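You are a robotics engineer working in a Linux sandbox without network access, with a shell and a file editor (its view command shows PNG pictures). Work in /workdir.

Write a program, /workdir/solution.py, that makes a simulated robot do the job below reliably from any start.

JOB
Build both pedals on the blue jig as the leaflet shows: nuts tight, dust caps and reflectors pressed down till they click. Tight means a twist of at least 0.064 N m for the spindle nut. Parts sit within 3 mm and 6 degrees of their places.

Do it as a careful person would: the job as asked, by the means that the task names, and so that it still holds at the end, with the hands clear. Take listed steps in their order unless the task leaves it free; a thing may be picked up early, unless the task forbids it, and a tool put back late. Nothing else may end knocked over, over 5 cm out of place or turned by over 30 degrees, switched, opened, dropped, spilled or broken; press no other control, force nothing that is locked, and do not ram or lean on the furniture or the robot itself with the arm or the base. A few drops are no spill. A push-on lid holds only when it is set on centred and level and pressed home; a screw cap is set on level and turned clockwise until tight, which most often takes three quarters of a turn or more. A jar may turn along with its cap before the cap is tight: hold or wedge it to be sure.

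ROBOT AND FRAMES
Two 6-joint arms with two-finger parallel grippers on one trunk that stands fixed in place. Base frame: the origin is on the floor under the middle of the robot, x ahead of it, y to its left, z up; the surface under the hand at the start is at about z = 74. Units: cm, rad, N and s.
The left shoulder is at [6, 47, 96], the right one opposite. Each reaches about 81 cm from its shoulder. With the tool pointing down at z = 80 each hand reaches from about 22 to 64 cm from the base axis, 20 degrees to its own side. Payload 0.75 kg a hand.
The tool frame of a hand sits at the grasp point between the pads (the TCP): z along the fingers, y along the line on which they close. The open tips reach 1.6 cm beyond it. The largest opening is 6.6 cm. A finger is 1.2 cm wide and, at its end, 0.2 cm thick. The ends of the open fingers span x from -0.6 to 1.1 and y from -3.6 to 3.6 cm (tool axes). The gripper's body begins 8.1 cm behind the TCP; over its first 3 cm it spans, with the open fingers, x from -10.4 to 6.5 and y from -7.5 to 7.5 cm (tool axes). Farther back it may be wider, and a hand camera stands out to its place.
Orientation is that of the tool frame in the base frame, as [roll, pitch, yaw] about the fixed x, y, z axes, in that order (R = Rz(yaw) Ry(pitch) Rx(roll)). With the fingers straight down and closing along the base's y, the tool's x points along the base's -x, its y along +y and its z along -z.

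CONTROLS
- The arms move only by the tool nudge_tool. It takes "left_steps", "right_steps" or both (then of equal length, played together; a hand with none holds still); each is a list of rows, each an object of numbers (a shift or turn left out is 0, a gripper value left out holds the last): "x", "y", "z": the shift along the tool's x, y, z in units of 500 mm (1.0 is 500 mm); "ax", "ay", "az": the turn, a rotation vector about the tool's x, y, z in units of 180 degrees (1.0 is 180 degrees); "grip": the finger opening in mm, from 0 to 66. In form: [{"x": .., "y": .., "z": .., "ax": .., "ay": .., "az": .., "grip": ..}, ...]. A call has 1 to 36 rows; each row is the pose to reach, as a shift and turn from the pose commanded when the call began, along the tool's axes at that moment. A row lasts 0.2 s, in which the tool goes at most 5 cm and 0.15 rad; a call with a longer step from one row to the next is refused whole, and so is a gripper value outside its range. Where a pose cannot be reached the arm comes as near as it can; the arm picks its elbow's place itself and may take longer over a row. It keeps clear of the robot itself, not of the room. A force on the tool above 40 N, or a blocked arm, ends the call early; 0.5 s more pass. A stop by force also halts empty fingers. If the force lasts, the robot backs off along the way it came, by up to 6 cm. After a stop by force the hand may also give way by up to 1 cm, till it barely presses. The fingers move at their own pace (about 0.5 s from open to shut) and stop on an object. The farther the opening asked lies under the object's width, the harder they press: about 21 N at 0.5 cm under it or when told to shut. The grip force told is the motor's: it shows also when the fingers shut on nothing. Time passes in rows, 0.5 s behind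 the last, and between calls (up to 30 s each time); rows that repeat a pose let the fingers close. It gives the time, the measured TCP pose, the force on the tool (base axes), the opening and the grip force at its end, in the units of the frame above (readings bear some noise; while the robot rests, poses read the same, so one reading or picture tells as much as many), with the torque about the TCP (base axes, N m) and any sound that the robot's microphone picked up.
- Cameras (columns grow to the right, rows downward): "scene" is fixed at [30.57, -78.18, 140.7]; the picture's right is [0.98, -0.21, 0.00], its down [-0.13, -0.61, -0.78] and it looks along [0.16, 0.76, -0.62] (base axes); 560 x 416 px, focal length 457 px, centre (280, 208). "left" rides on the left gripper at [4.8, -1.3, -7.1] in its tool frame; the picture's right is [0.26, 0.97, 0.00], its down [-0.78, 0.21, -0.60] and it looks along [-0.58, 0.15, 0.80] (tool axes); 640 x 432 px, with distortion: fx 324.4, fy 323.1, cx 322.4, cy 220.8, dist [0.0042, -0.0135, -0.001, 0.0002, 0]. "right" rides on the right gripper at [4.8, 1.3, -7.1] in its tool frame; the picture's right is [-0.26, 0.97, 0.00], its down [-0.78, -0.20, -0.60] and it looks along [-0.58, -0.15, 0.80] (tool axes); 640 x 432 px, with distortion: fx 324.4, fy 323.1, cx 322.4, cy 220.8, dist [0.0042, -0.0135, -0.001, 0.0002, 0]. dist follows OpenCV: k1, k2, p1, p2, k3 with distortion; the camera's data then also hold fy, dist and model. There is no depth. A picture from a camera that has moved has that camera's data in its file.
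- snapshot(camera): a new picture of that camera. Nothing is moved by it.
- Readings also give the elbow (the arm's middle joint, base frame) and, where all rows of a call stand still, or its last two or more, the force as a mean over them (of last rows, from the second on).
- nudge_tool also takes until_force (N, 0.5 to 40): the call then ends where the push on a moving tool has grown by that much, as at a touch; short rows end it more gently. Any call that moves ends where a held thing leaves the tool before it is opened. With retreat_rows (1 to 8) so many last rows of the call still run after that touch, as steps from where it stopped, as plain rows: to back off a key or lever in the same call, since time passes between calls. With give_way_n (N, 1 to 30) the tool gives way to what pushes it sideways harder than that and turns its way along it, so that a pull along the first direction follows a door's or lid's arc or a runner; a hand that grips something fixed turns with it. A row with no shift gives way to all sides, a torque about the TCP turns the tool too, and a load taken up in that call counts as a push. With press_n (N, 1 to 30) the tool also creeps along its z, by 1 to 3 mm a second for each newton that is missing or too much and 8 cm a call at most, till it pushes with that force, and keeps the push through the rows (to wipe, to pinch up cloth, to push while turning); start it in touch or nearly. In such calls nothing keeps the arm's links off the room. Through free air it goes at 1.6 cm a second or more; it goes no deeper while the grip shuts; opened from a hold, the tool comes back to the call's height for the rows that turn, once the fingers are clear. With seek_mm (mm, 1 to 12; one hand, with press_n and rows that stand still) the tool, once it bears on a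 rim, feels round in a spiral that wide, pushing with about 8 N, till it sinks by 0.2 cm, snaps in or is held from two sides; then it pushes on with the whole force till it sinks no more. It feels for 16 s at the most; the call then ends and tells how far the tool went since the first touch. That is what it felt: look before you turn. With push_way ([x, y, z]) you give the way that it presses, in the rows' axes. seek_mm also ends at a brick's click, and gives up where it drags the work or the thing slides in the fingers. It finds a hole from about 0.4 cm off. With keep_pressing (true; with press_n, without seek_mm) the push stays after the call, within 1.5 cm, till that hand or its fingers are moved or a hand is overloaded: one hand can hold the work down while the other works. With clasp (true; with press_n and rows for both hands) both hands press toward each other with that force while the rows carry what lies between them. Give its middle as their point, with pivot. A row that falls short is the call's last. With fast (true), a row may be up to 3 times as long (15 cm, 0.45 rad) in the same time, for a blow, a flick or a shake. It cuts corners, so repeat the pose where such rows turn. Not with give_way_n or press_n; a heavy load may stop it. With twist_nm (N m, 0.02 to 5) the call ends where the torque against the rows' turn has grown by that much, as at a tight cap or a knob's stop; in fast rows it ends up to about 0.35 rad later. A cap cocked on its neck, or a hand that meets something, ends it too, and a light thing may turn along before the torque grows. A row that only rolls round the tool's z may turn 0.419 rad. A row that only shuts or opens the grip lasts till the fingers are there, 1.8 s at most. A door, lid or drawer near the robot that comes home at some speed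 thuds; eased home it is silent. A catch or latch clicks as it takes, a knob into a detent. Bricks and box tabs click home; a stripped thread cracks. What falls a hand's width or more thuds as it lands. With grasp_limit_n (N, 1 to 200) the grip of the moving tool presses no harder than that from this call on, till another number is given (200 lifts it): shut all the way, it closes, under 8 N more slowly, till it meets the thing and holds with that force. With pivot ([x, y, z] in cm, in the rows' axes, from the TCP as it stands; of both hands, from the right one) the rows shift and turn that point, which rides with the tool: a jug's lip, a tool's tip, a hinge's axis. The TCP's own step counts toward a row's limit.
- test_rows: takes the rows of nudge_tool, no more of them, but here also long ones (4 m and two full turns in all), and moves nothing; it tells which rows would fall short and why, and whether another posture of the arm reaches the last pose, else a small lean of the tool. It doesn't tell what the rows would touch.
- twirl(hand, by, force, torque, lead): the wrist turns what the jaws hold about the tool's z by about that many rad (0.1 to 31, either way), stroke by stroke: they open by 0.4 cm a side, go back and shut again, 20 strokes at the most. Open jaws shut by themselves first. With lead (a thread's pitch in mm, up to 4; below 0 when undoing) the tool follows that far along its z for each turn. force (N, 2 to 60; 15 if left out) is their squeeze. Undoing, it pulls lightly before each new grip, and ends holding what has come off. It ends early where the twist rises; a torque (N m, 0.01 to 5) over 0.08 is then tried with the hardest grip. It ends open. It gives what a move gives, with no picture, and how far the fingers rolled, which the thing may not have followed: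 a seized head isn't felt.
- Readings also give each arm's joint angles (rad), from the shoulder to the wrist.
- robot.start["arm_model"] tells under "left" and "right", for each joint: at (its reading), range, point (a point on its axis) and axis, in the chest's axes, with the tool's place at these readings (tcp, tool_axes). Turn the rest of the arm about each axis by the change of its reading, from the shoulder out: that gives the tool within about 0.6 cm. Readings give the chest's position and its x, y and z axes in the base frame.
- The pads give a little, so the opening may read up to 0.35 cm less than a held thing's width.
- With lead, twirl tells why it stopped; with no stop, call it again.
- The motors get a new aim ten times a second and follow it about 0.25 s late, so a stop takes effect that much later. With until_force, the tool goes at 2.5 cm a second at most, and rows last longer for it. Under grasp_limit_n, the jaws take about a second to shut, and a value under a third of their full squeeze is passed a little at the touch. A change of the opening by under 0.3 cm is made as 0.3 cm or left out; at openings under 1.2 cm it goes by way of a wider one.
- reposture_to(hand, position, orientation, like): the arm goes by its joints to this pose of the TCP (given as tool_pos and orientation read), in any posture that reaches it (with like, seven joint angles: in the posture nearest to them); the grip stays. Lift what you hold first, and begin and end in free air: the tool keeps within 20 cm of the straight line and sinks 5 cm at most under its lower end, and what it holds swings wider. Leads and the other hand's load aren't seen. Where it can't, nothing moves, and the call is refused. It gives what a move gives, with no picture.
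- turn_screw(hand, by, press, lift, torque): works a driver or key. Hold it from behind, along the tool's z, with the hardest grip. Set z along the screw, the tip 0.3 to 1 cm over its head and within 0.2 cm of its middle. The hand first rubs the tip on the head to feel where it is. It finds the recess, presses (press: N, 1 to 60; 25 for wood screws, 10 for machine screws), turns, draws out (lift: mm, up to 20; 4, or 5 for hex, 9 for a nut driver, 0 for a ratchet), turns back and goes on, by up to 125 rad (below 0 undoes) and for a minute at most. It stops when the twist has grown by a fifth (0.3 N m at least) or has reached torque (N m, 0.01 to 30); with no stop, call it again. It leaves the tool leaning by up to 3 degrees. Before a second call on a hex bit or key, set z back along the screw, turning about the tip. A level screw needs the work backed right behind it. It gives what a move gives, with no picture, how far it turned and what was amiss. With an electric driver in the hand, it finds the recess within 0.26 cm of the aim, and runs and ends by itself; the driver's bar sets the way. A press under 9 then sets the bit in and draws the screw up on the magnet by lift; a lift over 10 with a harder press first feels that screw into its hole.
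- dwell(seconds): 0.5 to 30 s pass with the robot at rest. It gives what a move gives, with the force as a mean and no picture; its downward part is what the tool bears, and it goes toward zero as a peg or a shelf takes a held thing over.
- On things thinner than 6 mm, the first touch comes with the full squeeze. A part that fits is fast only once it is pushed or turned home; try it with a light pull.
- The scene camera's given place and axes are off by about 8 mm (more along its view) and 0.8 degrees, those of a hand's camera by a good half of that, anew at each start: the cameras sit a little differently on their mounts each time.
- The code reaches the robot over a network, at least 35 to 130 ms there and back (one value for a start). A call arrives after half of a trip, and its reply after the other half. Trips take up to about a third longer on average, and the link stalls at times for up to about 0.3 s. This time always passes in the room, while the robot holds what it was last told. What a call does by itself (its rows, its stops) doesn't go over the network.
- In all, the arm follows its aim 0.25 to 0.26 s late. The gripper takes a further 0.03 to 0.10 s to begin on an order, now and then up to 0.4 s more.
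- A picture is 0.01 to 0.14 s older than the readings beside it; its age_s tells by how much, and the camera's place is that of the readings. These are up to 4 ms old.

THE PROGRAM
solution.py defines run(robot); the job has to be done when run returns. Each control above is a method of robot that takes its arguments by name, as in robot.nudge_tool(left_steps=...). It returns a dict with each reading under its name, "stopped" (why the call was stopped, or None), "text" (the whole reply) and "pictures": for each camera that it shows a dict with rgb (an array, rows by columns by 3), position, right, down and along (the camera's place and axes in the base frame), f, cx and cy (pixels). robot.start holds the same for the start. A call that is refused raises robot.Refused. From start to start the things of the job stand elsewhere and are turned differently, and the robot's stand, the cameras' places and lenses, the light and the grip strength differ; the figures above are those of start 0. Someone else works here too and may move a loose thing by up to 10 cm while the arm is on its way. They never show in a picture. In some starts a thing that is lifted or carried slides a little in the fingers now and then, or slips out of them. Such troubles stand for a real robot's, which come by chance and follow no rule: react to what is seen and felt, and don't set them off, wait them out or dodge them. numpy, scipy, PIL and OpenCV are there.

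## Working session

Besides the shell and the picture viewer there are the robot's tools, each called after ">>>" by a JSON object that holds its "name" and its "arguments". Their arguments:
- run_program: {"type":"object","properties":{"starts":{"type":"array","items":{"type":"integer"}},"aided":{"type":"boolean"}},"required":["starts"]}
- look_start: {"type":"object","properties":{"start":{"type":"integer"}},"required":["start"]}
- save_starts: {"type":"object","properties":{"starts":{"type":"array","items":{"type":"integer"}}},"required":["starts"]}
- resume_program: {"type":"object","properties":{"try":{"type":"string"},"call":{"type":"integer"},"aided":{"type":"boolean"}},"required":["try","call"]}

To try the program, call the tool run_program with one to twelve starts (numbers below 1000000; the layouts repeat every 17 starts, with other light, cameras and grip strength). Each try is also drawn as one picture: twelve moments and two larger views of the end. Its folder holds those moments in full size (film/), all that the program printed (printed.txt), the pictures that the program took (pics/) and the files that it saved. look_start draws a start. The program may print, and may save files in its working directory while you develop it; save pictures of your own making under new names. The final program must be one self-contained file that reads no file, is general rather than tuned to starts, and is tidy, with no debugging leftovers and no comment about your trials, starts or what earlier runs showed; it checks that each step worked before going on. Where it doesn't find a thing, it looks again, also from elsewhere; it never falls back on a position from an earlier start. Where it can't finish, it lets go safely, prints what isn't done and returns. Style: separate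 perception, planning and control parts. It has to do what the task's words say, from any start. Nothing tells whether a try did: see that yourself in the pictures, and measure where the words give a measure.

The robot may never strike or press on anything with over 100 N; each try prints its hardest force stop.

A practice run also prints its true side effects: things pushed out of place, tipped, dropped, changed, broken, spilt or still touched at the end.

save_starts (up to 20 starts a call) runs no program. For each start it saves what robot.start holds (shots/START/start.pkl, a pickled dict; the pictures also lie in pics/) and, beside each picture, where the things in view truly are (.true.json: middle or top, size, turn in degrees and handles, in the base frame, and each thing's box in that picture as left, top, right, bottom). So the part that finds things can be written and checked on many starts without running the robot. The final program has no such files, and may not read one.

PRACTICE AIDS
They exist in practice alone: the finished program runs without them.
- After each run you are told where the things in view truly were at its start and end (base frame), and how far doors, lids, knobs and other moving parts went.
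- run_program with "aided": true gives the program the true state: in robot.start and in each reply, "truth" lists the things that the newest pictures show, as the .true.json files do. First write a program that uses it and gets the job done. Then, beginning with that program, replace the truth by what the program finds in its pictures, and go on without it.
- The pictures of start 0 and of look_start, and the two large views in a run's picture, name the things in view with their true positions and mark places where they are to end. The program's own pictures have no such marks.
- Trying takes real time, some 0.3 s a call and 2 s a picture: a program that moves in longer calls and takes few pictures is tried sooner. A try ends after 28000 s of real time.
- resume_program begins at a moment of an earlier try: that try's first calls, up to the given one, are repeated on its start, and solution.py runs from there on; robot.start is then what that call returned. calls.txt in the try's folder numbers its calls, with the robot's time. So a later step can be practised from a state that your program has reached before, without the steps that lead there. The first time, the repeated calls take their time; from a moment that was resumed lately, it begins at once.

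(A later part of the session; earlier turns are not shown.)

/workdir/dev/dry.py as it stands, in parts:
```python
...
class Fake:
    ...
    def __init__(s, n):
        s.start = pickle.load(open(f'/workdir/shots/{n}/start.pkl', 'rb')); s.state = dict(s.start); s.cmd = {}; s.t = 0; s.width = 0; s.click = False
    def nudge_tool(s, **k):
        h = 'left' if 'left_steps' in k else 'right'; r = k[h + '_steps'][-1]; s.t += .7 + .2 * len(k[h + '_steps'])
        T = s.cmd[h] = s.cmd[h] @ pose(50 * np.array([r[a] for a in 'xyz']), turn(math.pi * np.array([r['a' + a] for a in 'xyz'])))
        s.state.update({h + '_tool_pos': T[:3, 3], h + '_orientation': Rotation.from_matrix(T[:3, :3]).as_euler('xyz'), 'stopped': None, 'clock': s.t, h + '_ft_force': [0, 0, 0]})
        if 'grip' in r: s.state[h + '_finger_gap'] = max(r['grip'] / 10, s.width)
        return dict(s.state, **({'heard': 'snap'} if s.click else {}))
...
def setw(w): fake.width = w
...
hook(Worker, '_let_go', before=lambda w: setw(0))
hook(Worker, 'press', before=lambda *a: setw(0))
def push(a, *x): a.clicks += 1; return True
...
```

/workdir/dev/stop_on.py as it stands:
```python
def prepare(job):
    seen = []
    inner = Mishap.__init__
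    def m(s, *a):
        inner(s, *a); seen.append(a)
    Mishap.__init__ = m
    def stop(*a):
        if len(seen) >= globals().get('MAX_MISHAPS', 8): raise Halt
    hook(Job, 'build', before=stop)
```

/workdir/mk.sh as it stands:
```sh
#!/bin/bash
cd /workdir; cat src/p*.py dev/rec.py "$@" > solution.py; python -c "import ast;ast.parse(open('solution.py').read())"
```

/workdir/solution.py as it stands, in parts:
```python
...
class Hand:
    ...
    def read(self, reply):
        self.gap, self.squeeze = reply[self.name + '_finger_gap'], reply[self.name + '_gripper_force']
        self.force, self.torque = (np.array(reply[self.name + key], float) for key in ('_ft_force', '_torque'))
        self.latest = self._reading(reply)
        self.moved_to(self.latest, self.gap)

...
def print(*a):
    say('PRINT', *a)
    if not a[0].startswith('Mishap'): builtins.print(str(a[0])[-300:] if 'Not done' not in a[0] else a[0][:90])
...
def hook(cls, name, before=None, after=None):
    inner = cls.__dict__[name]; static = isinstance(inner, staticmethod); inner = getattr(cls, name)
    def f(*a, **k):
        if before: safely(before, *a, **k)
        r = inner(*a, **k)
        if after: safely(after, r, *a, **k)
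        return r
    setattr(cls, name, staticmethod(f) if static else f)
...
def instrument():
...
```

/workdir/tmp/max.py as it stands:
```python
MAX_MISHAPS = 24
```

```bash
cd /workdir; grep -n "MISHAP\|Trace\|Error" tmp/dry3/log.txt | head -20; cat src/p7_plan.py
```

```text
73:#347 MISHAP the fingertips slid off the cap
77:#358 MISHAP the fingertips slid off the cap
81:#369 MISHAP the fingertips slid off the cap
85:#380 MISHAP the fingertips slid off the cap
89:#392 MISHAP the fingertips slid off the cap
93:#404 MISHAP the fingertips slid off the cap
100:#433 MISHAP the fingertips slid off the cap
104:#444 MISHAP the fingertips slid off the cap
108:#455 MISHAP the fingertips slid off the cap
112:#466 MISHAP the fingertips slid off the cap
116:#477 MISHAP the fingertips slid off the cap
120:#488 MISHAP the fingertips slid off the cap
# ======================================================================================
# Planning: how parts are held and where they go
# ======================================================================================

def tool_axes(azimuth, lean):
    """Fingers that lean from straight down toward an azimuth. The camera rides below them and sees
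    the work from the side; with a lean under zero it rides above them and sees the work from the top."""
    return rz(azimuth + math.pi * (lean < 0)) @ ry(math.pi - lean)


PAD = np.array([(x, 0, FINGER_TIP - back) for back in np.arange(0, 3, 0.04)
                for x in np.arange(-0.17 - 0.35 * back, 0.83 + 0.11 * back, 0.04)])


def pad_point(axes, depth):
    """The middle of the pads at a depth over their lowest corner, in the tool's frame."""
    heights = PAD @ axes[2]
    return PAD[np.abs(heights - heights.min() - depth) < 0.04].mean(0)


def pad_pose(point, axes, depth):
    return pose(point - axes @ pad_point(axes, depth), axes)


# The tool's pose on a part, the point held, the turn that the closing fingers give the part, and the ways
# in which the hand may come: from 0, along the fingers, to 1, straight down.
Grasp = collections.namedtuple('Grasp', 'tool point width opening skew cost ways')


def grasps(point, width, opening, depth, leans, azimuths=(0,), skews=(0,), about=EZ, cost=0.0):
    """Grasps of a point from many ways, in degrees; with no depth, by the very ends of the fingers.
    They are skewed about z for a part that stands, and about x for one that lies."""
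    result = []
    for lean, sign, azimuth, skew in itertools.product(leans, (1, -1), azimuths, skews):
        vector = rz(azimuth * DEG) @ about * skew * DEG
        axes = turn(vector) @ tool_axes(azimuth * DEG, sign * lean * DEG)
        pad = pad_point(axes * np.sign(90 - lean), depth) if depth else np.array([0.3, 0, 1.2])
        result.append(Grasp(pose(point - axes @ pad, axes), np.array(point, float), width, opening, vector,
                            cost + (skew / 14) ** 2, (0, 0.5, 1) if depth else (0,)))
    return result


# The grasps with a cost are for parts that stand awkwardly or have fallen over.
LEANS, SKEWS = (26, 33, 40, 47, 54), (0, 10, -10, 20, -20)
GRASPS = {
    'spindle': (grasps((0, 0, 4.2), 1.12, 3.0, 1.15, (35, 42, 49, 55), range(0, 180, 10))
                + grasps((0, 0, 4.2), 1.12, 2.6, None, range(45, 136, 15), range(0, 180, 20), cost=3)
                + grasps((0, 0, 7.5), 0.9, 2.2, None, range(45, 136, 15), range(0, 180, 20), cost=5)
                + grasps((0, 0, 4.6), 1.1, 4.0, None, (45, 60, 120, 135), range(0, 180, 20), (25, -25, 45, -45), EX, cost=5)),
    'seal': grasps((0, 0, 0.15), 2.1, 3.4, 0.55, LEANS),
    'inner bearing': grasps((0, 0, 0.25), 2.14, 3.4, 0.65, LEANS),
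    'outer bearing': grasps((0, 0, 0.25), 1.62, 3.0, 0.5, LEANS),
    'washer': grasps((0, 0, 0.1), 1.6, 3.0, 0.45, LEANS),
    'nut': (grasps((0, 0, 0.3), 1.3, 2.8, 0.5, LEANS, (30,), SKEWS)
            + grasps((0, 0, 0.3), 1.4, 2.8, None, (40, 50, 60, 75, 90, 110), cost=8)),
    'cap': (grasps((0, 0, 1.1), 2.58, 4.0, 0.7, (*LEANS, 61, 68, 126, 133, 140))
            + grasps((0, 0, 1.5), 2.58, 3.8, 0.5, range(38, 54, 2), (0, 5), cost=2)),
    'reflector': (grasps((0, 0, 5.7), 0.44, 2.4, 0.6, (24, 30, 36, 42, 48, 54), (90,))
                  + grasps((0, 0, 5.6), 1.3, 2.8, 0.5, (38, 45, 52), cost=3)
                  + grasps((0, 0, 3.0), 1.28, 3.6, None, (45, 60, 90, 120, 135), (0,), (0, 25, -25, 45, -45), EX, cost=9)),
    'body': (grasps((0, 0, 8.0), 2.04, 4.5, 1.1, (12, *LEANS, 61), skews=SKEWS)
             + grasps((2.6, 0, 7.9), 1.98, 4.5, 0.9, (*LEANS, 61), (0, 180), SKEWS, cost=2)
             + grasps((0, 0, 8.65), 2.06, 3.4, 0.22, (40, 47, 54, 61, 68), range(40, 150, 10), cost=4)
             + grasps((0, 0, 5.7), 1.82, 3.2, None, (58, 64, 70), (90,), cost=7)
             + grasps((0, 0, 2.9), 1.82, 3.2, None, (90, 110, 122), (90,), cost=9)
             + grasps((0, 0, 0.2), 2.56, 3.8, None, (112, 125, 140), (70, 90, 110), cost=9)
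             + grasps((2.6, 0, 1.1), 1.98, 4.0, None, (125, 135, 145), (0, 180), (0, 15, -15), cost=5)
             + grasps((-3.7, 0, 4.5), 1.98, 4.8, None, (45, 60, 90, 120, 135), (0,), (0, 25, -25), EX, cost=9))}
GRIP_LIMITS = {'seal': 8, 'cap': 22}

# The heights of a part's foot where it meets what takes it, where it is surely in, where it is let go
# and where it then rests; how far off centre it may be; the lean that shows the work best, and the
# cost of leaning the other way.
Fit = collections.namedtuple('Fit', 'entry deep release seat snug lean other_way')
FITS = {
    'spindle': Fit(1.9, 0.45, 0.05, 0.0, 0.3, 35, 4),
    'seal': Fit(SPINDLE_LENGTH, 4.0, 2.9, 2.35, 0.4, 33, 4),
    'inner bearing': Fit(SPINDLE_LENGTH, 4.2, 3.15, 2.65, 0.4, 33, 4),
    'body': Fit(SPINDLE_LENGTH, 2.98, 2.7, 2.65, 0.4, 36, 1),
    'outer bearing': Fit(SPINDLE_LENGTH, 12.3, 11.85, 10.97, 0.15, -33, 12),
    'washer': Fit(SPINDLE_LENGTH, 12.3, 11.95, 11.45, 0.15, -33, 12),
    'nut': Fit(SPINDLE_LENGTH, 12.75, 11.9, 12.45, 0.1, -33, 12),
    'cap': Fit(SPINDLE_LENGTH, 11.36, 10.9, 11.25, 0.1, -33, 3),
    'reflector': Fit(FRAME_TOP, 4.3, 3.4, 2.6, 0.4, 42, 15)}

# The parts that click: the height of their foot once they have, and the hardest push to give them.
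Snap = collections.namedtuple('Snap', 'home force')
SNAPS = {'cap': Snap(11.1, 56), 'reflector': Snap(2.4, 40)}


class Place:
    """Where a part of a kind belongs on a pedal; reflectors have one at each end of the body."""

    def __init__(self, pedal, kind, part, end=0):
        self.pedal, self.kind, self.part, self.end, self.fit = pedal, kind, part, end, FITS[kind]
        self.yaws = np.arange(0, {'body': 180, 'nut': 60}.get(kind, 1), 10) * DEG
        self.clicked, self.wrench, self.done = False, None, False

    def __str__(self):
        return f"the {'left' if self.pedal.side > 0 else 'right'} pedal's {self.kind}"

    @property
    def base(self):
        return self.pedal.body if self.end else self.pedal.sway

    def local(self, height, yaw=0.0):
        return pose((self.end * CHANNEL_X, 0, height), rz(yaw))

    def pose(self, height, yaw=0.0):
        return self.base.pose @ self.local(height, yaw)

    def yaw_of(self, part_pose):
        return math.atan2(*(inverse(self.base.pose) @ part_pose)[1::-1, 0])

    def take(self, yaw):
        """From now on the part is expected at rest in this place."""
        doubt = spread(0.01, [0.1, 0.1, 0]) if self.kind == 'spindle' else spread([0.03, 0.03, 0.06], [0.4, 0.4, 3])
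        self.part.reset(self.base, self.local(SNAPS[self.kind].home if self.clicked else self.fit.seat, yaw), doubt)
        self.part.state = 'built'


# ======================================================================================
# Planning: reach, room and ways
# ======================================================================================

def gripper_points(side):
    """Points on the gripper's bar, housing and cameras, in the tool's frame."""
    def prism(half, corners):
        return np.array([(x, y, z) for y in (-half, half) for x, z in corners], float), 'black'

    return Shape([box((-3.2, 2.9), 7.6, (-11.1, -8.1), 'black'), box(3, 4, (-23, -11.1), 'black'),
                  prism(2.3, ((-10.5, -9.4), (-6.4, -11.3), (-11.7, -12), (-7.6, -13.9))),
                  prism(2, ((-7, -11.5), (-7.6, -13.9), (-2.5, -11.5), (-2.5, -15))),
                  box((3.9, 6.5), (-1.3 * side - 1.2, -1.3 * side + 1.2), (-9.3, -6.7), 'black')]).surface(1.1)


GRIPPER = {side: gripper_points(side) for side in (1, -1)}
FINGER = finger_shape(1).surface(0.7)
STAND_FRONT, STAND_TOP = 18.0, 85.0
STAND_OFF = 7.0
LIFT = 2.6
RUN_UP = 14 * DEG


@functools.cache
def load_points(kind):
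    return SHAPES[kind].surface(0.9)


def raised(tools, height):
    """One pose or many, moved up."""
    result = np.array(tools)
    result[..., 2, 3] += height
    return result


def backed(tools, way):
    """One pose of the tool or many, drawn back along the fingers."""
    return tools @ pose(-way * EZ)


def approach(tool, way, share):
    """The pose that lies a share of the stand-off before a grasp, on one of its ways."""
    return shifted(tool, share * (STAND_OFF - 2 * way) * unit(way * EZ - (1 - way) * tool[:3, 2]))


def push_pose(body_pose, angle, way, end, axes):
    """The tool's pose at which shut fingertips touch one end of a body that has turned by an angle, to turn it on one way."""
    frame = body_pose @ pose(axes=rz(angle))
    ahead = frame[:3, 1] * end * way
    tips = np.vstack([(PAD + np.outer(0.18 + 0.43 * (FINGER_TIP - PAD[:, 2]), EY)) * [1, side, 1] for side in (1, -1)]) @ axes.T
    tips = tips[tips[:, 2] < tips[:, 2].min() + 0.65]
    middle = np.array([*tips[:, :2].mean(0), tips[:, 2].min()])
    contact = apply(frame, (4.0 * end, -0.99 * end * way, FRAME_TOP - 0.65))
    return pose(contact - middle - ahead * ((tips - middle) @ ahead).max(), axes)


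def blend(start, end, share):
    """The pose that lies a share of the way from start to end."""
    rotation = turn(share * turn_vector(end[:3, :3] @ start[:3, :3].T)) @ start[:3, :3]
    return pose(start[:3, 3] + share * (end[:3, 3] - start[:3, 3]), rotation)


def steps_between(start, end, shift, angle):
    """How many steps of a shift and an angle at most lie between two poses, as a fraction."""
    far = np.linalg.norm(end[:3, 3] - start[:3, 3]) / shift
    return max(far, np.linalg.norm(turn_vector(end[:3, :3] @ start[:3, :3].T)) / angle)


def misgiving(tool, failures):
    """The cost of a pose of the tool for being like some at which it has failed."""
    return sum(6 / (1 + steps_between(tool, failed, 1.0, 0.2) ** 4) for failed in failures)


def straight(hand, start, end, step):
    """Joint readings along the straight way of the true tool from one pose to another."""
    count = max(1, math.ceil(steps_between(start, end, step, step * 0.045)))
    return [hand.kinematics.confine(hand.joints_for(blend(start, end, (k + 1) / count))) for k in range(count)]


def paced(hand, corners, step):
    """Joint readings through others, with even steps of the tool that start and end gently."""
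    fine = np.vstack([np.linspace(a, b, math.ceil(np.abs(b - a).max() / 0.06) + 2)[:-1]
                      for a, b in zip(corners, corners[1:])] + [corners[-1]])
    tools = [hand.tool_at(q) for q in fine]
    way = np.cumsum([0] + [steps_between(a, b, step, 0.135) + 1e-9 for a, b in zip(tools, tools[1:])])
    count = math.ceil(way[-1]) + 1
    steps = np.minimum(1, np.minimum(np.arange(count) + 1, count - np.arange(count)) / 2)
    marks = np.cumsum(steps) * way[-1] / steps.sum()
    return list(np.column_stack([np.interp(marks, way, column) for column in fine.T]))


# The first leg of a part's way: who takes it how, where it goes, and whether that is its place.
Leg = collections.namedtuple('Leg', 'cost hand grasp target final')


class Planner:
    """Weighs poses by how easily an arm reaches them and how much room they leave."""

    REGRASP = 9.0

    def __init__(self, scene):
        self.scene = scene

    @staticmethod
    def strain(hand, runs):
        """The cost of holding each run of tool poses (poses by runs): a stretched arm or straight wrist is unsteady."""
        q = hand.joints_for(np.asarray(runs))
        cost = (0.89 / np.maximum(q[..., 2], 0.1)) ** 5 + (0.25 / np.maximum(q[..., 4], 0.01)) ** 2
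        cost += np.sum((np.maximum(np.abs(q[..., 3:]) - [1.4, 1.75, 2.5], 0) / [0.7, 0.2, 0.35]) ** 2, axis=-1)
        cost += (np.maximum(q[..., 1] - 1.16, 0) / 0.03) ** 2
        smooth = np.abs(np.diff(q, axis=0)).max(axis=(0, -1), initial=0) < 1.4
        return np.where(hand.kinematics.allows(q).all(0) & smooth, (cost.max(0) + cost[0]) / 2, np.inf)

    @staticmethod
    def _points(hand, tool, gap, load):
        """Points on the gripper with the forearm, and on the fingers with their load."""
        elbow, wrist = hand.kinematics.forward(hand.joints_for(tool))[1][2:4] + hand.shoulder
        forearm = np.linspace(wrist, elbow, 12)[:, None] + 4.5 * np.vstack([np.eye(3), -np.eye(3)])
        tips = [(FINGER + gap / 2 * EY) * [1, side, 1] for side in (1, -1)]
        tips += [apply(load.local, load_points(load.name))] if load else []
        return np.vstack([apply(tool, GRIPPER[hand.side]), *forearm]), apply(tool, np.vstack(tips))

    def room(self, hand, tool, gap, load=None, skip=()):
        """How far the gripper, and how far the fingers with their load, stay from everything else."""
        bulk, tips = self._points(hand, tool, gap, load)
        points = np.vstack([bulk, tips])
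        free = np.concatenate([bulk[:, 2], tips[:, 2] + 0.5]) - self.scene.floor
        free = np.minimum(free, np.maximum(points[:, 0] - STAND_FRONT, points[:, 2] - STAND_TOP))
        for thing in self.scene.things:
            if thing not in skip and thing.parent is not hand.tool:
                local = apply(inverse(thing.pose), points)
                near = np.linalg.norm(local - thing.shape.middle, axis=1) < thing.shape.radius + 3
                if near.any():
                    free[near] = np.minimum(free[near], thing.shape.distance(local[near]))
        return free[:len(bulk)].min(), free[len(bulk):].min()

    def crowding(self, hand, tools, gap, skip=()):
        """The cost of the least room at some poses."""
        cost = 0.0
        for tool in tools:
            bulk, tips = self.room(hand, tool, gap, skip=skip)
            if bulk < 0.3 or tips < -0.1:
                return np.inf
            cost = max(cost, (max(1.6 - bulk, 0) / 0.5) ** 2 + (max(0.5 - tips, 0) / 0.3) ** 2)
        return cost

    def choose(self, runs, costs, gap, hands=None, skip=()):
        """The cost, hand and index of the best of many runs of tool poses (poses by runs)."""
        hands, runs, best = hands or self.scene.hands, np.asarray(runs), (np.inf, None, None)
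        totals = np.array([self.strain(hand, runs) + costs for hand in hands])
        for h, k in zip(*np.unravel_index(np.argsort(totals, axis=None)[:300], totals.shape)):
            if totals[h, k] >= best[0] - 0.2:
                break
            total = totals[h, k] + self.crowding(hands[h], runs[:, k], gap, skip)
            best = (total, hands[h], k) if total < best[0] else best
        if best[1] is None:
            raise Mishap('neither hand gets there')
        return best

    def _aloft(self, hand, tool, height, gap, load):
        """A pose raised until nothing hangs under a height, and drawn in and righted as far as the arm needs."""
        tool = raised(tool, max(0, height - np.vstack(self._points(hand, tool, gap, load))[:, 2].min()))
        wrist = tool[:3, 3] - Kinematics.HAND * tool[:3, 2] - hand.shoulder
        excess = np.hypot(*wrist[:2]) - math.sqrt(max(58.8 ** 2 - wrist[2] ** 2, 400))
        return hand.tool_at(hand.kinematics.confine(hand.joints_for(shifted(tool, -max(excess, 0) * unit(wrist * [1, 1, 0])))))

    def route(self, hand, target, gap, load=None):
        """Joint readings on the lowest way to a pose that keeps well clear of everything."""
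        start, best = hand.tool.pose, (-np.inf, None)
        ends = [(end[:3, 3], min(self.room(hand, end, gap, load)) - 0.3) for end in (start, target)]
        for height in (0, 80, 85, 91, 94, 98, 102):
            first, last = (self._aloft(hand, end, height, gap, load) if height else end for end in (start, target))
            rise = [hand.joints, *straight(hand, start, first, 2)]
            drop = [hand.joints_for(last), *straight(hand, last, target, 2)]
            legs = ((rise, 3.0), ([rise[-1], drop[0]], 4.2), (drop, 3.0))
            path = [q for corners, step in legs if np.abs(corners[-1] - corners[0]).max() > 0.004
                    for q in paced(hand, corners, step)] or drop[-1:]
            margin, toll = 0.0, 0.015 * max(height - 80, 0)
            for tool in map(hand.tool_at, path):
                need = min(2.2, *(room + 0.25 * np.linalg.norm(tool[:3, 3] - at) for at, room in ends))
                margin = min(margin, min(self.room(hand, tool, gap, load)) - need)
                if margin - toll < best[0]:
                    break
            best = max(best, (margin - toll, path), key=lambda pair: pair[0])
            if margin == 0:
                break
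        if best[0] < -1.9:
            raise Mishap('no free way leads there')
        return best[1]

    def vantage(self, point, distance, sight=-EZ, hands=None):
        """A hand and a pose from which its camera sees a point, about along a line of sight."""
        options = []
        for hand in hands or self.scene.hands:
            axes = [tool_axes(azimuth * DEG, lean * DEG) for azimuth in range(-120, 121, 12) for lean in range(-59, 45, 8)]
            cameras = np.array([pose(axes=one) for one in axes]) @ hand.mount
            tools = np.array([pose(point - distance * camera[:3, 2] - camera[:3, 3], one) for camera, one in zip(cameras, axes)])
            costs = 30 * (1 - cameras[:, :3, 2] @ unit(sight)) + 0.3 * np.abs(hand.joints_for(tools) - hand.joints).max(1)
            with contextlib.suppress(Mishap):
                cost, _, k = self.choose([tools], costs, 6.6, [hand])
                options.append((cost, hand, tools[k]))
        if not options:
            raise Mishap('neither hand gets a view there')
        return min(options, key=lambda option: option[0])[1:]

    def fingertips(self, part, point, depth, gap, turns=(0,), costs=lambda azimuth: 0):
        """A hand and the tool's axes for working on a part at a point with the pads, while the tool makes some turns."""
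        attitudes = [(azimuth * DEG, lean * DEG) for azimuth in range(-110, 111, 5) for lean in (-44, -36, -28, 22, 30, 37, 44, 51)]
        runs = [[pad_pose(point, tool_axes(azimuth + by, lean), depth) for azimuth, lean in attitudes] for by in turns]
        totals = [((lean - 30 * DEG * np.sign(lean)) / 0.3) ** 2 + (lean < 0) + costs(azimuth) + misgiving(tool, part.failures)
                  for (azimuth, lean), tool in zip(attitudes, runs[0])]
        _, hand, k = self.choose([*runs, backed(np.array(runs[0]), 4)], totals, gap, skip=[part])
        return hand, tool_axes(*attitudes[k])

    def sweep(self, body, by):
        """A hand, an end of the body and the tool's axes for pushing the body round by an angle."""
        options = [(end, tool_axes(azimuth * DEG, lean * DEG)) for end in (1, -1) for azimuth in range(-105, 106, 15)
                   for lean in (-38, -25, 15, 30, 43)]
        angles = np.linspace(-RUN_UP * np.sign(by), by, 4)
        runs = np.array([[push_pose(body.pose, angle, np.sign(by), *option) for option in options] for angle in angles])
        riding = [thing for thing in self.scene.things if body in (thing, thing.parent)]
        _, hand, k = self.choose([raised(runs[0], 3), *runs], 0, 0, skip=riding)
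        return hand, *options[k]

    def _rests(self, part):
        """Poses in which a part may be set down on clear spots of the table. A body that has fallen over
        may be laid down, and a spindle keeps the side up that is up now."""
        ways = RESTS[part.name] + (LANDINGS['body'][:2] if part.name == 'body' and part.axis[2] < 0.5 else [])
        if part.name == 'spindle':
            ways = [axes @ rz(math.atan2(part.pose[2, 1], -part.pose[2, 0])) for axes in ways]
        grid = np.array([(x, y, TABLE + 0.3) for x in np.arange(29.0, 52) for y in np.arange(-54.0, 55)])
        reach = max(part.shape.radius, 2.0) + 2.5
        for thing in self.scene.things:
            if thing is not part:
                grid = grid[thing.shape.distance(apply(inverse(thing.pose), grid), reach) >= reach]
        spots = {tuple(grid[np.argmin(np.linalg.norm(grid[:, :2] - wish, axis=1)), :2])
                 for wish in ((34, 0), (41, 0), (38, 9), (38, -9), (48, 48), (48, -48)) if len(grid)}
        return [resting(part.shape, rz(yaw) @ axes, np.array([*spot, TABLE])) for spot in sorted(spots) for axes in ways
                for yaw in np.arange(0, 360 if abs(axes[2, 2]) < 0.5 else PERIODS.get(part.name, 1), 20) * DEG]

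    def parking(self, part):
        """The pose on the table in which a held part is set down most easily; if need be, just as it hangs."""
        rests = self._rests(part)
        low = part.pose[2, 3] - apply(part.pose, part.shape.points)[:, 2].min()
        hanging = [pose((*rest[:2, 3], TABLE + low), part.pose[:3, :3]) for rest in rests[::3]]
        tools = np.reshape(rests + hanging, (-1, 4, 4)) @ inverse(part.local)
        costs = (np.arccos(np.clip(-tools[:, 2, 2], -1, 1)) / 0.7) ** 4 + 30 * (np.arange(len(tools)) >= len(rests))
        return (rests + hanging)[self.choose([raised(tools, 0.5), raised(tools, LIFT)], costs, part.grasp.opening, [part.holder])[2]]

    def grasp_pose(self, part_pose, grasp, share=0.0):
        """The tool's pose for a grasp, raised where the fingertips would dig into what lies under the part;
        or the pose a share of the stand-off before that."""
        tool = part_pose @ grasp.tool
        level = self.scene.level_at(apply(part_pose, [grasp.point]))[0]
        return approach(raised(tool, max(0, level + 0.06 - apply(tool, PAD)[:, 2].min())), grasp.ways[0], share)

    def plan(self, place, detour=None):
        """The first leg of the best way to bring a part to its place. With a detour the part is set down
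        in between; if that is left open, only where it pays. A leg of infinite cost means there is no way."""
        leg = self._search(place, self._rests(place.part) if detour else [], detour)
        if detour is None and leg.cost > self.REGRASP + 5:
            leg = self._search(place, self._rests(place.part), detour)
        return leg

    def _search(self, place, rests, detour):
        """Finds the cheapest chain of grasps over a part's poses; room is only checked along chains that look best."""
        part, fit, hands = place.part, place.fit, self.scene.hands
        holds = GRASPS[part.name] + ([part.grasp._replace(tool=inverse(part.local))] if part.state == 'held' else [])
        spins = np.array([pose(axes=rz(yaw * DEG)) for yaw in range(0, 360, PERIODS.get(part.name, 10))])
        poses, stops = np.array([part.pose, *rests, *(place.pose(fit.release + 0.4, yaw) for yaw in place.yaws)]), len(rests) + 1
        tools = poses[:, None, None] @ (spins @ np.array([hold.tool for hold in holds])[:, None])
        rises = np.where(np.arange(len(poses)) < stops, LIFT, fit.entry + 0.8 - fit.release)

        tilt, slope = np.arccos(np.clip(-tools[..., 2, 2], -1, 1)) / DEG, np.abs(tools[..., 2, 1])
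        attitude = (np.maximum(tilt - 45, 0) / 15) ** 2 + (slope / 0.2) ** 2
        attitude[stops:] = ((tilt[stops:] - abs(fit.lean)) / 14) ** 2 + fit.other_way * (tools[stops:, ..., 2, 0] * fit.lean > 0)
        attitude[stops:] += (part.name == 'body') * np.abs(place.yaws - math.pi / 2)[:, None, None]
        attitude[1:stops] += self.REGRASP
        usable = (tilt < 74) & (slope < 0.45)
        cost = np.full((len(hands), *usable.shape), np.inf)
        some = tools[usable]
        for h, hand in enumerate(hands):
            runs = [backed(some, STAND_OFF), some, raised(some, rises[np.nonzero(usable)[0]])]
            cost[h][usable] = self.strain(hand, runs[1:]) + attitude[usable] + np.minimum(0.1 * self.strain(hand, runs[:2]), 4)
        checked, fitted = np.zeros(cost.shape, bool), {}
        if part.state == 'held':
            cost[:, 0], checked[:, 0] = np.inf, True
            cost[hands.index(part.holder), 0, -1, 0] = 0

        for _ in range(600):
            chain, total = self._cheapest(cost, stops, np.array([hold.cost for hold in holds]), detour)
            fresh = [index for index in chain if not checked[index]]
            if not fresh:
                break
            for h, p, g, s in fresh:
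                tool = self.grasp_pose(poses[p] @ spins[s], holds[g]) if p < stops else tools[p, g, s]
                extra, fitted[h, p, g, s] = self._access(hands[h], tool, rises[p], holds[g], p == 0, part)
                cost[h, p, g, s] += extra
                checked[h, p, g, s] = True
        if fresh or not chain:
            return Leg(np.inf, None, None, None, False)
        (h, _, g, s), (_, p, _, t) = chain[:2]
        grasp = fitted.get(chain[0], holds[g])
        grasp = grasp._replace(tool=spins[s] @ grasp.tool, point=apply(spins[s], grasp.point), skew=apply(spins[s], grasp.skew))
        return Leg(total, hands[h], grasp, tools[p, g, t] @ inverse(grasp.tool), p >= stops)

    def _access(self, hand, tool, rise, grasp, taking, part):
        """The cost of the room at a grasp, over it and on the best way to it or from it; and the grasp with that way.
        A grasp like one that has failed costs more. Where things stand close beside a loose part, the fingers open less."""
        toll, opening = 0.0, grasp.opening
        if taking and part.parent is None:
            toll, opening = min((extra + (max(0.6 - self.room(hand, raised(tool, 0.55), gap, skip=[part])[1], 0) / 0.15) ** 2, gap)
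                                for extra, gap in ((0, opening), (1.5, grasp.width + 0.9 + 3 * np.linalg.norm(grasp.skew))))
        toll += taking * misgiving(tool, part.failures)
        gap, best = opening - 0.4 * (not taking), (np.inf, 0)
        least = self.crowding(hand, [tool, raised(tool, rise / 2), raised(tool, rise)], gap, [part])
        for way in grasp.ways if taking else (0,):
            run = [approach(tool, way, share) for share in (0.5, 1)]
            if least + 2 * way < best[0] and hand.reaches(run[1]):
                best = min(best, (max(least, self.crowding(hand, run, gap, [part])) + 2 * way, way))
        return best[0] + toll, grasp._replace(opening=opening, ways=best[1:])

    @staticmethod
    def _cheapest(cost, stops, grasp_costs, detour):
        """The indices (hand, pose, grasp, spin) of takes and puts from the first pose to a pose beyond stops, and their cost."""
        def onward(end=None):
            return (least + value[:, None])[:, 1:end].min(1, initial=np.inf) + grasp_costs

        least, value = cost.min(3), np.where(np.arange(cost.shape[1]) < stops, np.inf, 0)
        for _ in range(2 * (stops > 1)):
            value[:stops] = (least[:, :stops] + onward()[:, None]).min(axis=(0, 2))
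        end = stops if detour else None
        total, chain, p = (least[:, 0] + onward(end)).min(), [], 0
        while p < stops and np.isfinite(total) and len(chain) < 8:
            h, g = np.unravel_index(np.argmin(least[:, p] + onward(end)), least[:, p].shape)
            following = 1 + np.argmin((least[h, :, g] + value)[1:end])
            chain += [(h, at, g, np.argmin(cost[h, at, g])) for at in (p, following)]
            p, end = following, None
        return chain, total
```

```bash
cd /workdir; cat src/p8_arm.py; cat src/p0_head.py
```

```text
# ======================================================================================
# Control: moving one soft arm
# ======================================================================================

class Arm:
    """Moves a hand. Every joint trails its command by its sag and friction, so the command leads it by that much."""

    STIFFNESS = np.array([60.0, 260.0, 285.0, 77.0, 120.0, 10.0])

    def __init__(self, robot, hand):
        self.robot, self.hand, self.kinematics = robot, hand, hand.kinematics
        self.command = hand.read_pose
        self.heading = np.zeros(6)
        self.learned = {-1: np.zeros(6), 1: np.zeros(6)}
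        self.reply, self.clicks = {}, 0

    def _band(self, q, heading):
        """The lead at which each joint starts to move in its heading; for a heading of 0, its sag."""
        _, points, lines = self.kinematics.forward(q)
        centres = np.array([points[2] / 2, (points[2] + points[3]) / 2, points[3] + 8 * self.kinematics.sign * lines[5]])
        shoulder = np.sum(np.cross(centres, -EZ) @ lines[1]) * 0.088
        elbow = np.sum(np.cross(centres[1:] - points[2], -EZ) @ lines[2]) * 0.088
        sag = np.array([0, -2.4 - 2.25 * shoulder, -1.6 * elbow, 0, -3.5, 0]) / 1000
        friction = np.array([3, 6.5 + abs(shoulder), 6, 0.5, 0.7, 1]) / 1000
        ahead, back = (1 + heading) / 2, (1 - heading) / 2
        return sag + heading * friction + ahead * self.learned[1] + back * self.learned[-1]

    def _send(self, commands, grip, options):
        """Plays joint commands as rows; tells whether the call ran to its end."""
        poses = [self.command]
        for q in commands:
            last, target = poses[-1], shifted(self.kinematics.forward(q)[0], self.hand.shoulder)
            count = max(1, math.ceil(steps_between(last, target, 4.8, 0.145)))
            poses += [blend(last, target, (k + 1) / count) for k in range(count)]
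        for first in range(1, len(poses), 36):
            rows = []
            for target in poses[first:first + 36]:
                local = inverse(self.command) @ target
                values = np.concatenate([local[:3, 3] / 50, turn_vector(local[:3, :3]) / math.pi])
                rows.append(dict(zip(('x', 'y', 'z', 'ax', 'ay', 'az'), map(float, values))))
                if grip is not None:
                    rows[-1]['grip'] = float(np.clip(10 * grip, 0, 66))
            self._take(self.robot.nudge_tool(**{self.hand.name + '_steps': rows}, **options), target)
            if self.reply['stopped'] or any('out of reach' in key for key in self.reply):
                self._take_up_command()
                return False
        return True

    def _take(self, reply, command):
        self.reply, self.command = reply, command
        self.clicks += any(word in str(reply.get('heard')) for word in ('snap', 'click'))
        self.hand.read(reply)

    def _take_up_command(self):
        """After a call that ended early the command is unknown, so it is set anew where the arm stands."""
        self.heading, self.command = np.zeros(6), self.hand.latest
        q = self.hand.joints + self._band(self.hand.joints, self.heading)
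        target = shifted(self.kinematics.forward(q)[0], self.hand.shoulder)
        with contextlib.suppress(self.robot.Refused):
            self._take(self.robot.reposture_to(
                hand=self.hand.name, position=target[:3, 3].tolist(), like=np.insert(q, 2, 0.0).tolist(),
                orientation=Rotation.from_matrix(target[:3, :3]).as_euler('xyz').tolist()), target)

    def follow(self, path, grip=None, rest=1, free=True, **options):
        """Takes the joints through a path of readings; in free air it learns from where they end."""
        start = previous = self.hand.joints
        commands = []
        for q in path:
            self.heading = np.where(np.abs(q - previous) > 2e-4, np.sign(q - previous), self.heading)
            commands.append(q + self._band(q, self.heading))
            previous = q
        done = self._send(commands + commands[-1:] * rest, grip, options)
        if done and free:
            miss = np.clip(previous - self.hand.joints, -0.01, 0.01) * ((self.hand.joints - start) * self.heading > 0.01)
            for way in (-1, 1):
                self.learned[way] += np.where(self.heading == way, miss * [0.1, 0.3, 0.1, 0.03, 0.05, 0.03], 0)
        return done

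    @property
    def commanded(self):
        return self.kinematics.solve(shifted(self.command, -self.hand.shoulder))

    def move(self, target, step=2.5, **options):
        return self.follow(straight(self.hand, self.hand.tool.pose, target, step), **options)

    def grip(self, opening, rows=1, **options):
        """Opens or shuts the fingers while the arm keeps its command."""
        return self._send([self.commanded] * rows, opening, options)

    def wait(self):
        self._take(self.robot.dwell(seconds=0.5), self.command)

    def edge(self, point, across, down=0.0):
        """One small step of a point of the tool, on top of the command. Waist and wrist take it across,
        since they have little friction; the whole arm takes it down."""
        q, command = self.hand.joints, self.commanded
        jacobian, shares = self.kinematics.jacobian(q, point), np.array([1, 0, 0.15, 0.4, 1, 0])
        columns = jacobian[:2] * shares
        step = columns.T @ np.linalg.solve(columns @ columns.T + np.eye(2), across) * shares
        if down:
            sink = np.linalg.solve(jacobian.T @ jacobian + 0.002 * np.eye(6), -down * jacobian[2])
            self.heading = np.sign(sink)
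            slack = (self._band(q, self.heading) - (command - q))[1] * self.heading[1]
            step += sink + np.eye(6)[1] * max(slack - 0.004, 0) * self.heading[1]
        return self._send([command + step], None, {})

    def push(self, tool, point, way, forces):
        """With the tool about at a pose, pushes a point of it one way with each of some forces in turn."""
        q = self.hand.joints_for(tool)
        torques = way @ self.kinematics.jacobian(q, point)[:3] / 100
        self.heading = np.sign(torques)
        return self._send([q + self._band(q, self.heading) + torques * force / self.STIFFNESS for force in forces], None, {})


"""Builds two platform pedals on the blue jig, in the order of the leaflet.

Perception fits solid models of the things to the edges in the pictures and keeps their poses,
with the errors of arms and cameras, in one Kalman filter. Planning picks grasps that the arms
reach without touching anything else. Control brings the soft arms to those poses.
Lengths are in cm, angles in rad, forces in N.
"""
import collections
import contextlib
import functools
import itertools
import math

import cv2
import numpy as np
from scipy.spatial import ConvexHull
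from scipy.spatial.transform import Rotation

# ======================================================================================
# Geometry
# ======================================================================================

DEG = math.pi / 180
EX, EY, EZ = np.eye(3)


def turn(vector):
    """The rotation matrix of a rotation vector."""
    return cv2.Rodrigues(np.asarray(vector, float))[0]


def turn_vector(matrix):
    return Rotation.from_matrix(matrix).as_rotvec()


def rx(angle):
    return turn(EX * angle)


def ry(angle):
    return turn(EY * angle)


def rz(angle):
    return turn(EZ * angle)


def pose(position=(0, 0, 0), axes=None):
    result = np.eye(4)
    result[:3, 3] = position
    if axes is not None:
        result[:3, :3] = axes
    return result


def inverse(frame):
    return pose(-frame[:3, :3].T @ frame[:3, 3], frame[:3, :3].T)


def apply(frame, points):
    return np.asarray(points, float) @ frame[:3, :3].T + frame[:3, 3]


def shifted(frame, shift):
    return pose(frame[:3, 3] + shift, frame[:3, :3])


def skew(v):
    return np.array([[0, -v[2], v[1]], [v[2], 0, -v[0]], [-v[1], v[0], 0]])


def unit(v):
    return v / np.maximum(np.linalg.norm(v, axis=-1, keepdims=True), 1e-12)


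def wrap(angle, period=2 * math.pi):
    return (angle + period / 2) % period - period / 2


def angle_between(a, b):
    return math.acos(np.clip(unit(a) @ unit(b), -1, 1))


def twist_about(point, axes=np.eye(3)):
    """Maps a shift of a point and a turn about it, both along axes, to a twist about the origin."""
    return np.block([[axes, skew(point) @ axes], [np.zeros((3, 3)), axes]])
```

```bash
cd /workdir; python - <<'EOF'
s=open('dev/dry.py').read()
s=s.replace("h + '_ft_force': [0, 0, 0]}","h + '_ft_force': [0, 0, s.force]}").replace("s.click = False","s.click = False; s.force = 0")
s=s.replace("hook(Worker, 'press', before=lambda *a: setw(0))","hook(Worker, 'press', before=lambda *a: (setw(0), setattr(fake, 'force', 5)), after=lambda *a: setattr(fake, 'force', 0))")
open('dev/dry.py','w').write(s)
EOF
OMP_NUM_THREADS=1 timeout 500 python dev/dry.py 3 2>&1 | tail -n 8; grep -n "MISHAP\|Trace\|Error\|HOOK" tmp/dry3/log.txt | head; tail -n 12 tmp/dry3/log.txt
./mk.sh tmp/max.py dev/stop_on.py; mkdir -p tmp/chk; cd tmp/chk; python - <<'EOF'
exec(open('/workdir/solution.py').read())
class R: count=0
REC=R(); instrument(); print('ok')
EOF
```

```text
Both pedals are built.
#421 plan 1.4 right final pt [0.  0.  5.7] skew 0 way 0 az 3 lean 36 at [ 51.5 -32.   82.3] -> az -9 lean 36 at [ 53.2 -14.3  88.5]
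#422 plan 1.4 right final pt [0.  0.  5.7] skew 0 way 0 az 3 lean 36 at [ 51.5 -32.   82.3] -> az -9 lean 36 at [ 53.2 -14.3  88.5]
#430 plan 0.4 right final pt [0.  0.  5.7] skew 0 way 0 az 4 lean 36 at [ 51.5 -32.   84.9] -> az -9 lean 36 at [ 53.2 -14.3  88.6]
#441 tips right az -10 lean 30 at [0. 0. 0.]
#447 == BUILD the right pedal's reflector t=776 cpu=21
#447 plan 3.7 right final pt [0.  0.  5.6] skew 0 way 0 az 93 lean 45 at [ 52.3 -38.3  82.2] -> az 81 lean 45 at [54.9 -6.4 88.4]
#448 plan 3.7 right final pt [0.  0.  5.6] skew 0 way 0 az 93 lean 45 at [ 52.3 -38.3  82.2] -> az 81 lean 45 at [54.9 -6.4 88.4]
#456 plan 3.6 right final pt [0.  0.  5.6] skew 0 way 0 az 93 lean 45 at [ 52.3 -38.3  84.8] -> az 81 lean 45 at [54.9 -6.4 88.5]
#467 tips right az 0 lean 37 at [0. 0. 0.]
#482 swept by 10 right body built [ 54.3 -10.1  82.2] tilt 0 yaw -89
#483 PRINT Both pedals are built.
#483 END t=850 cpu=23
ok
```

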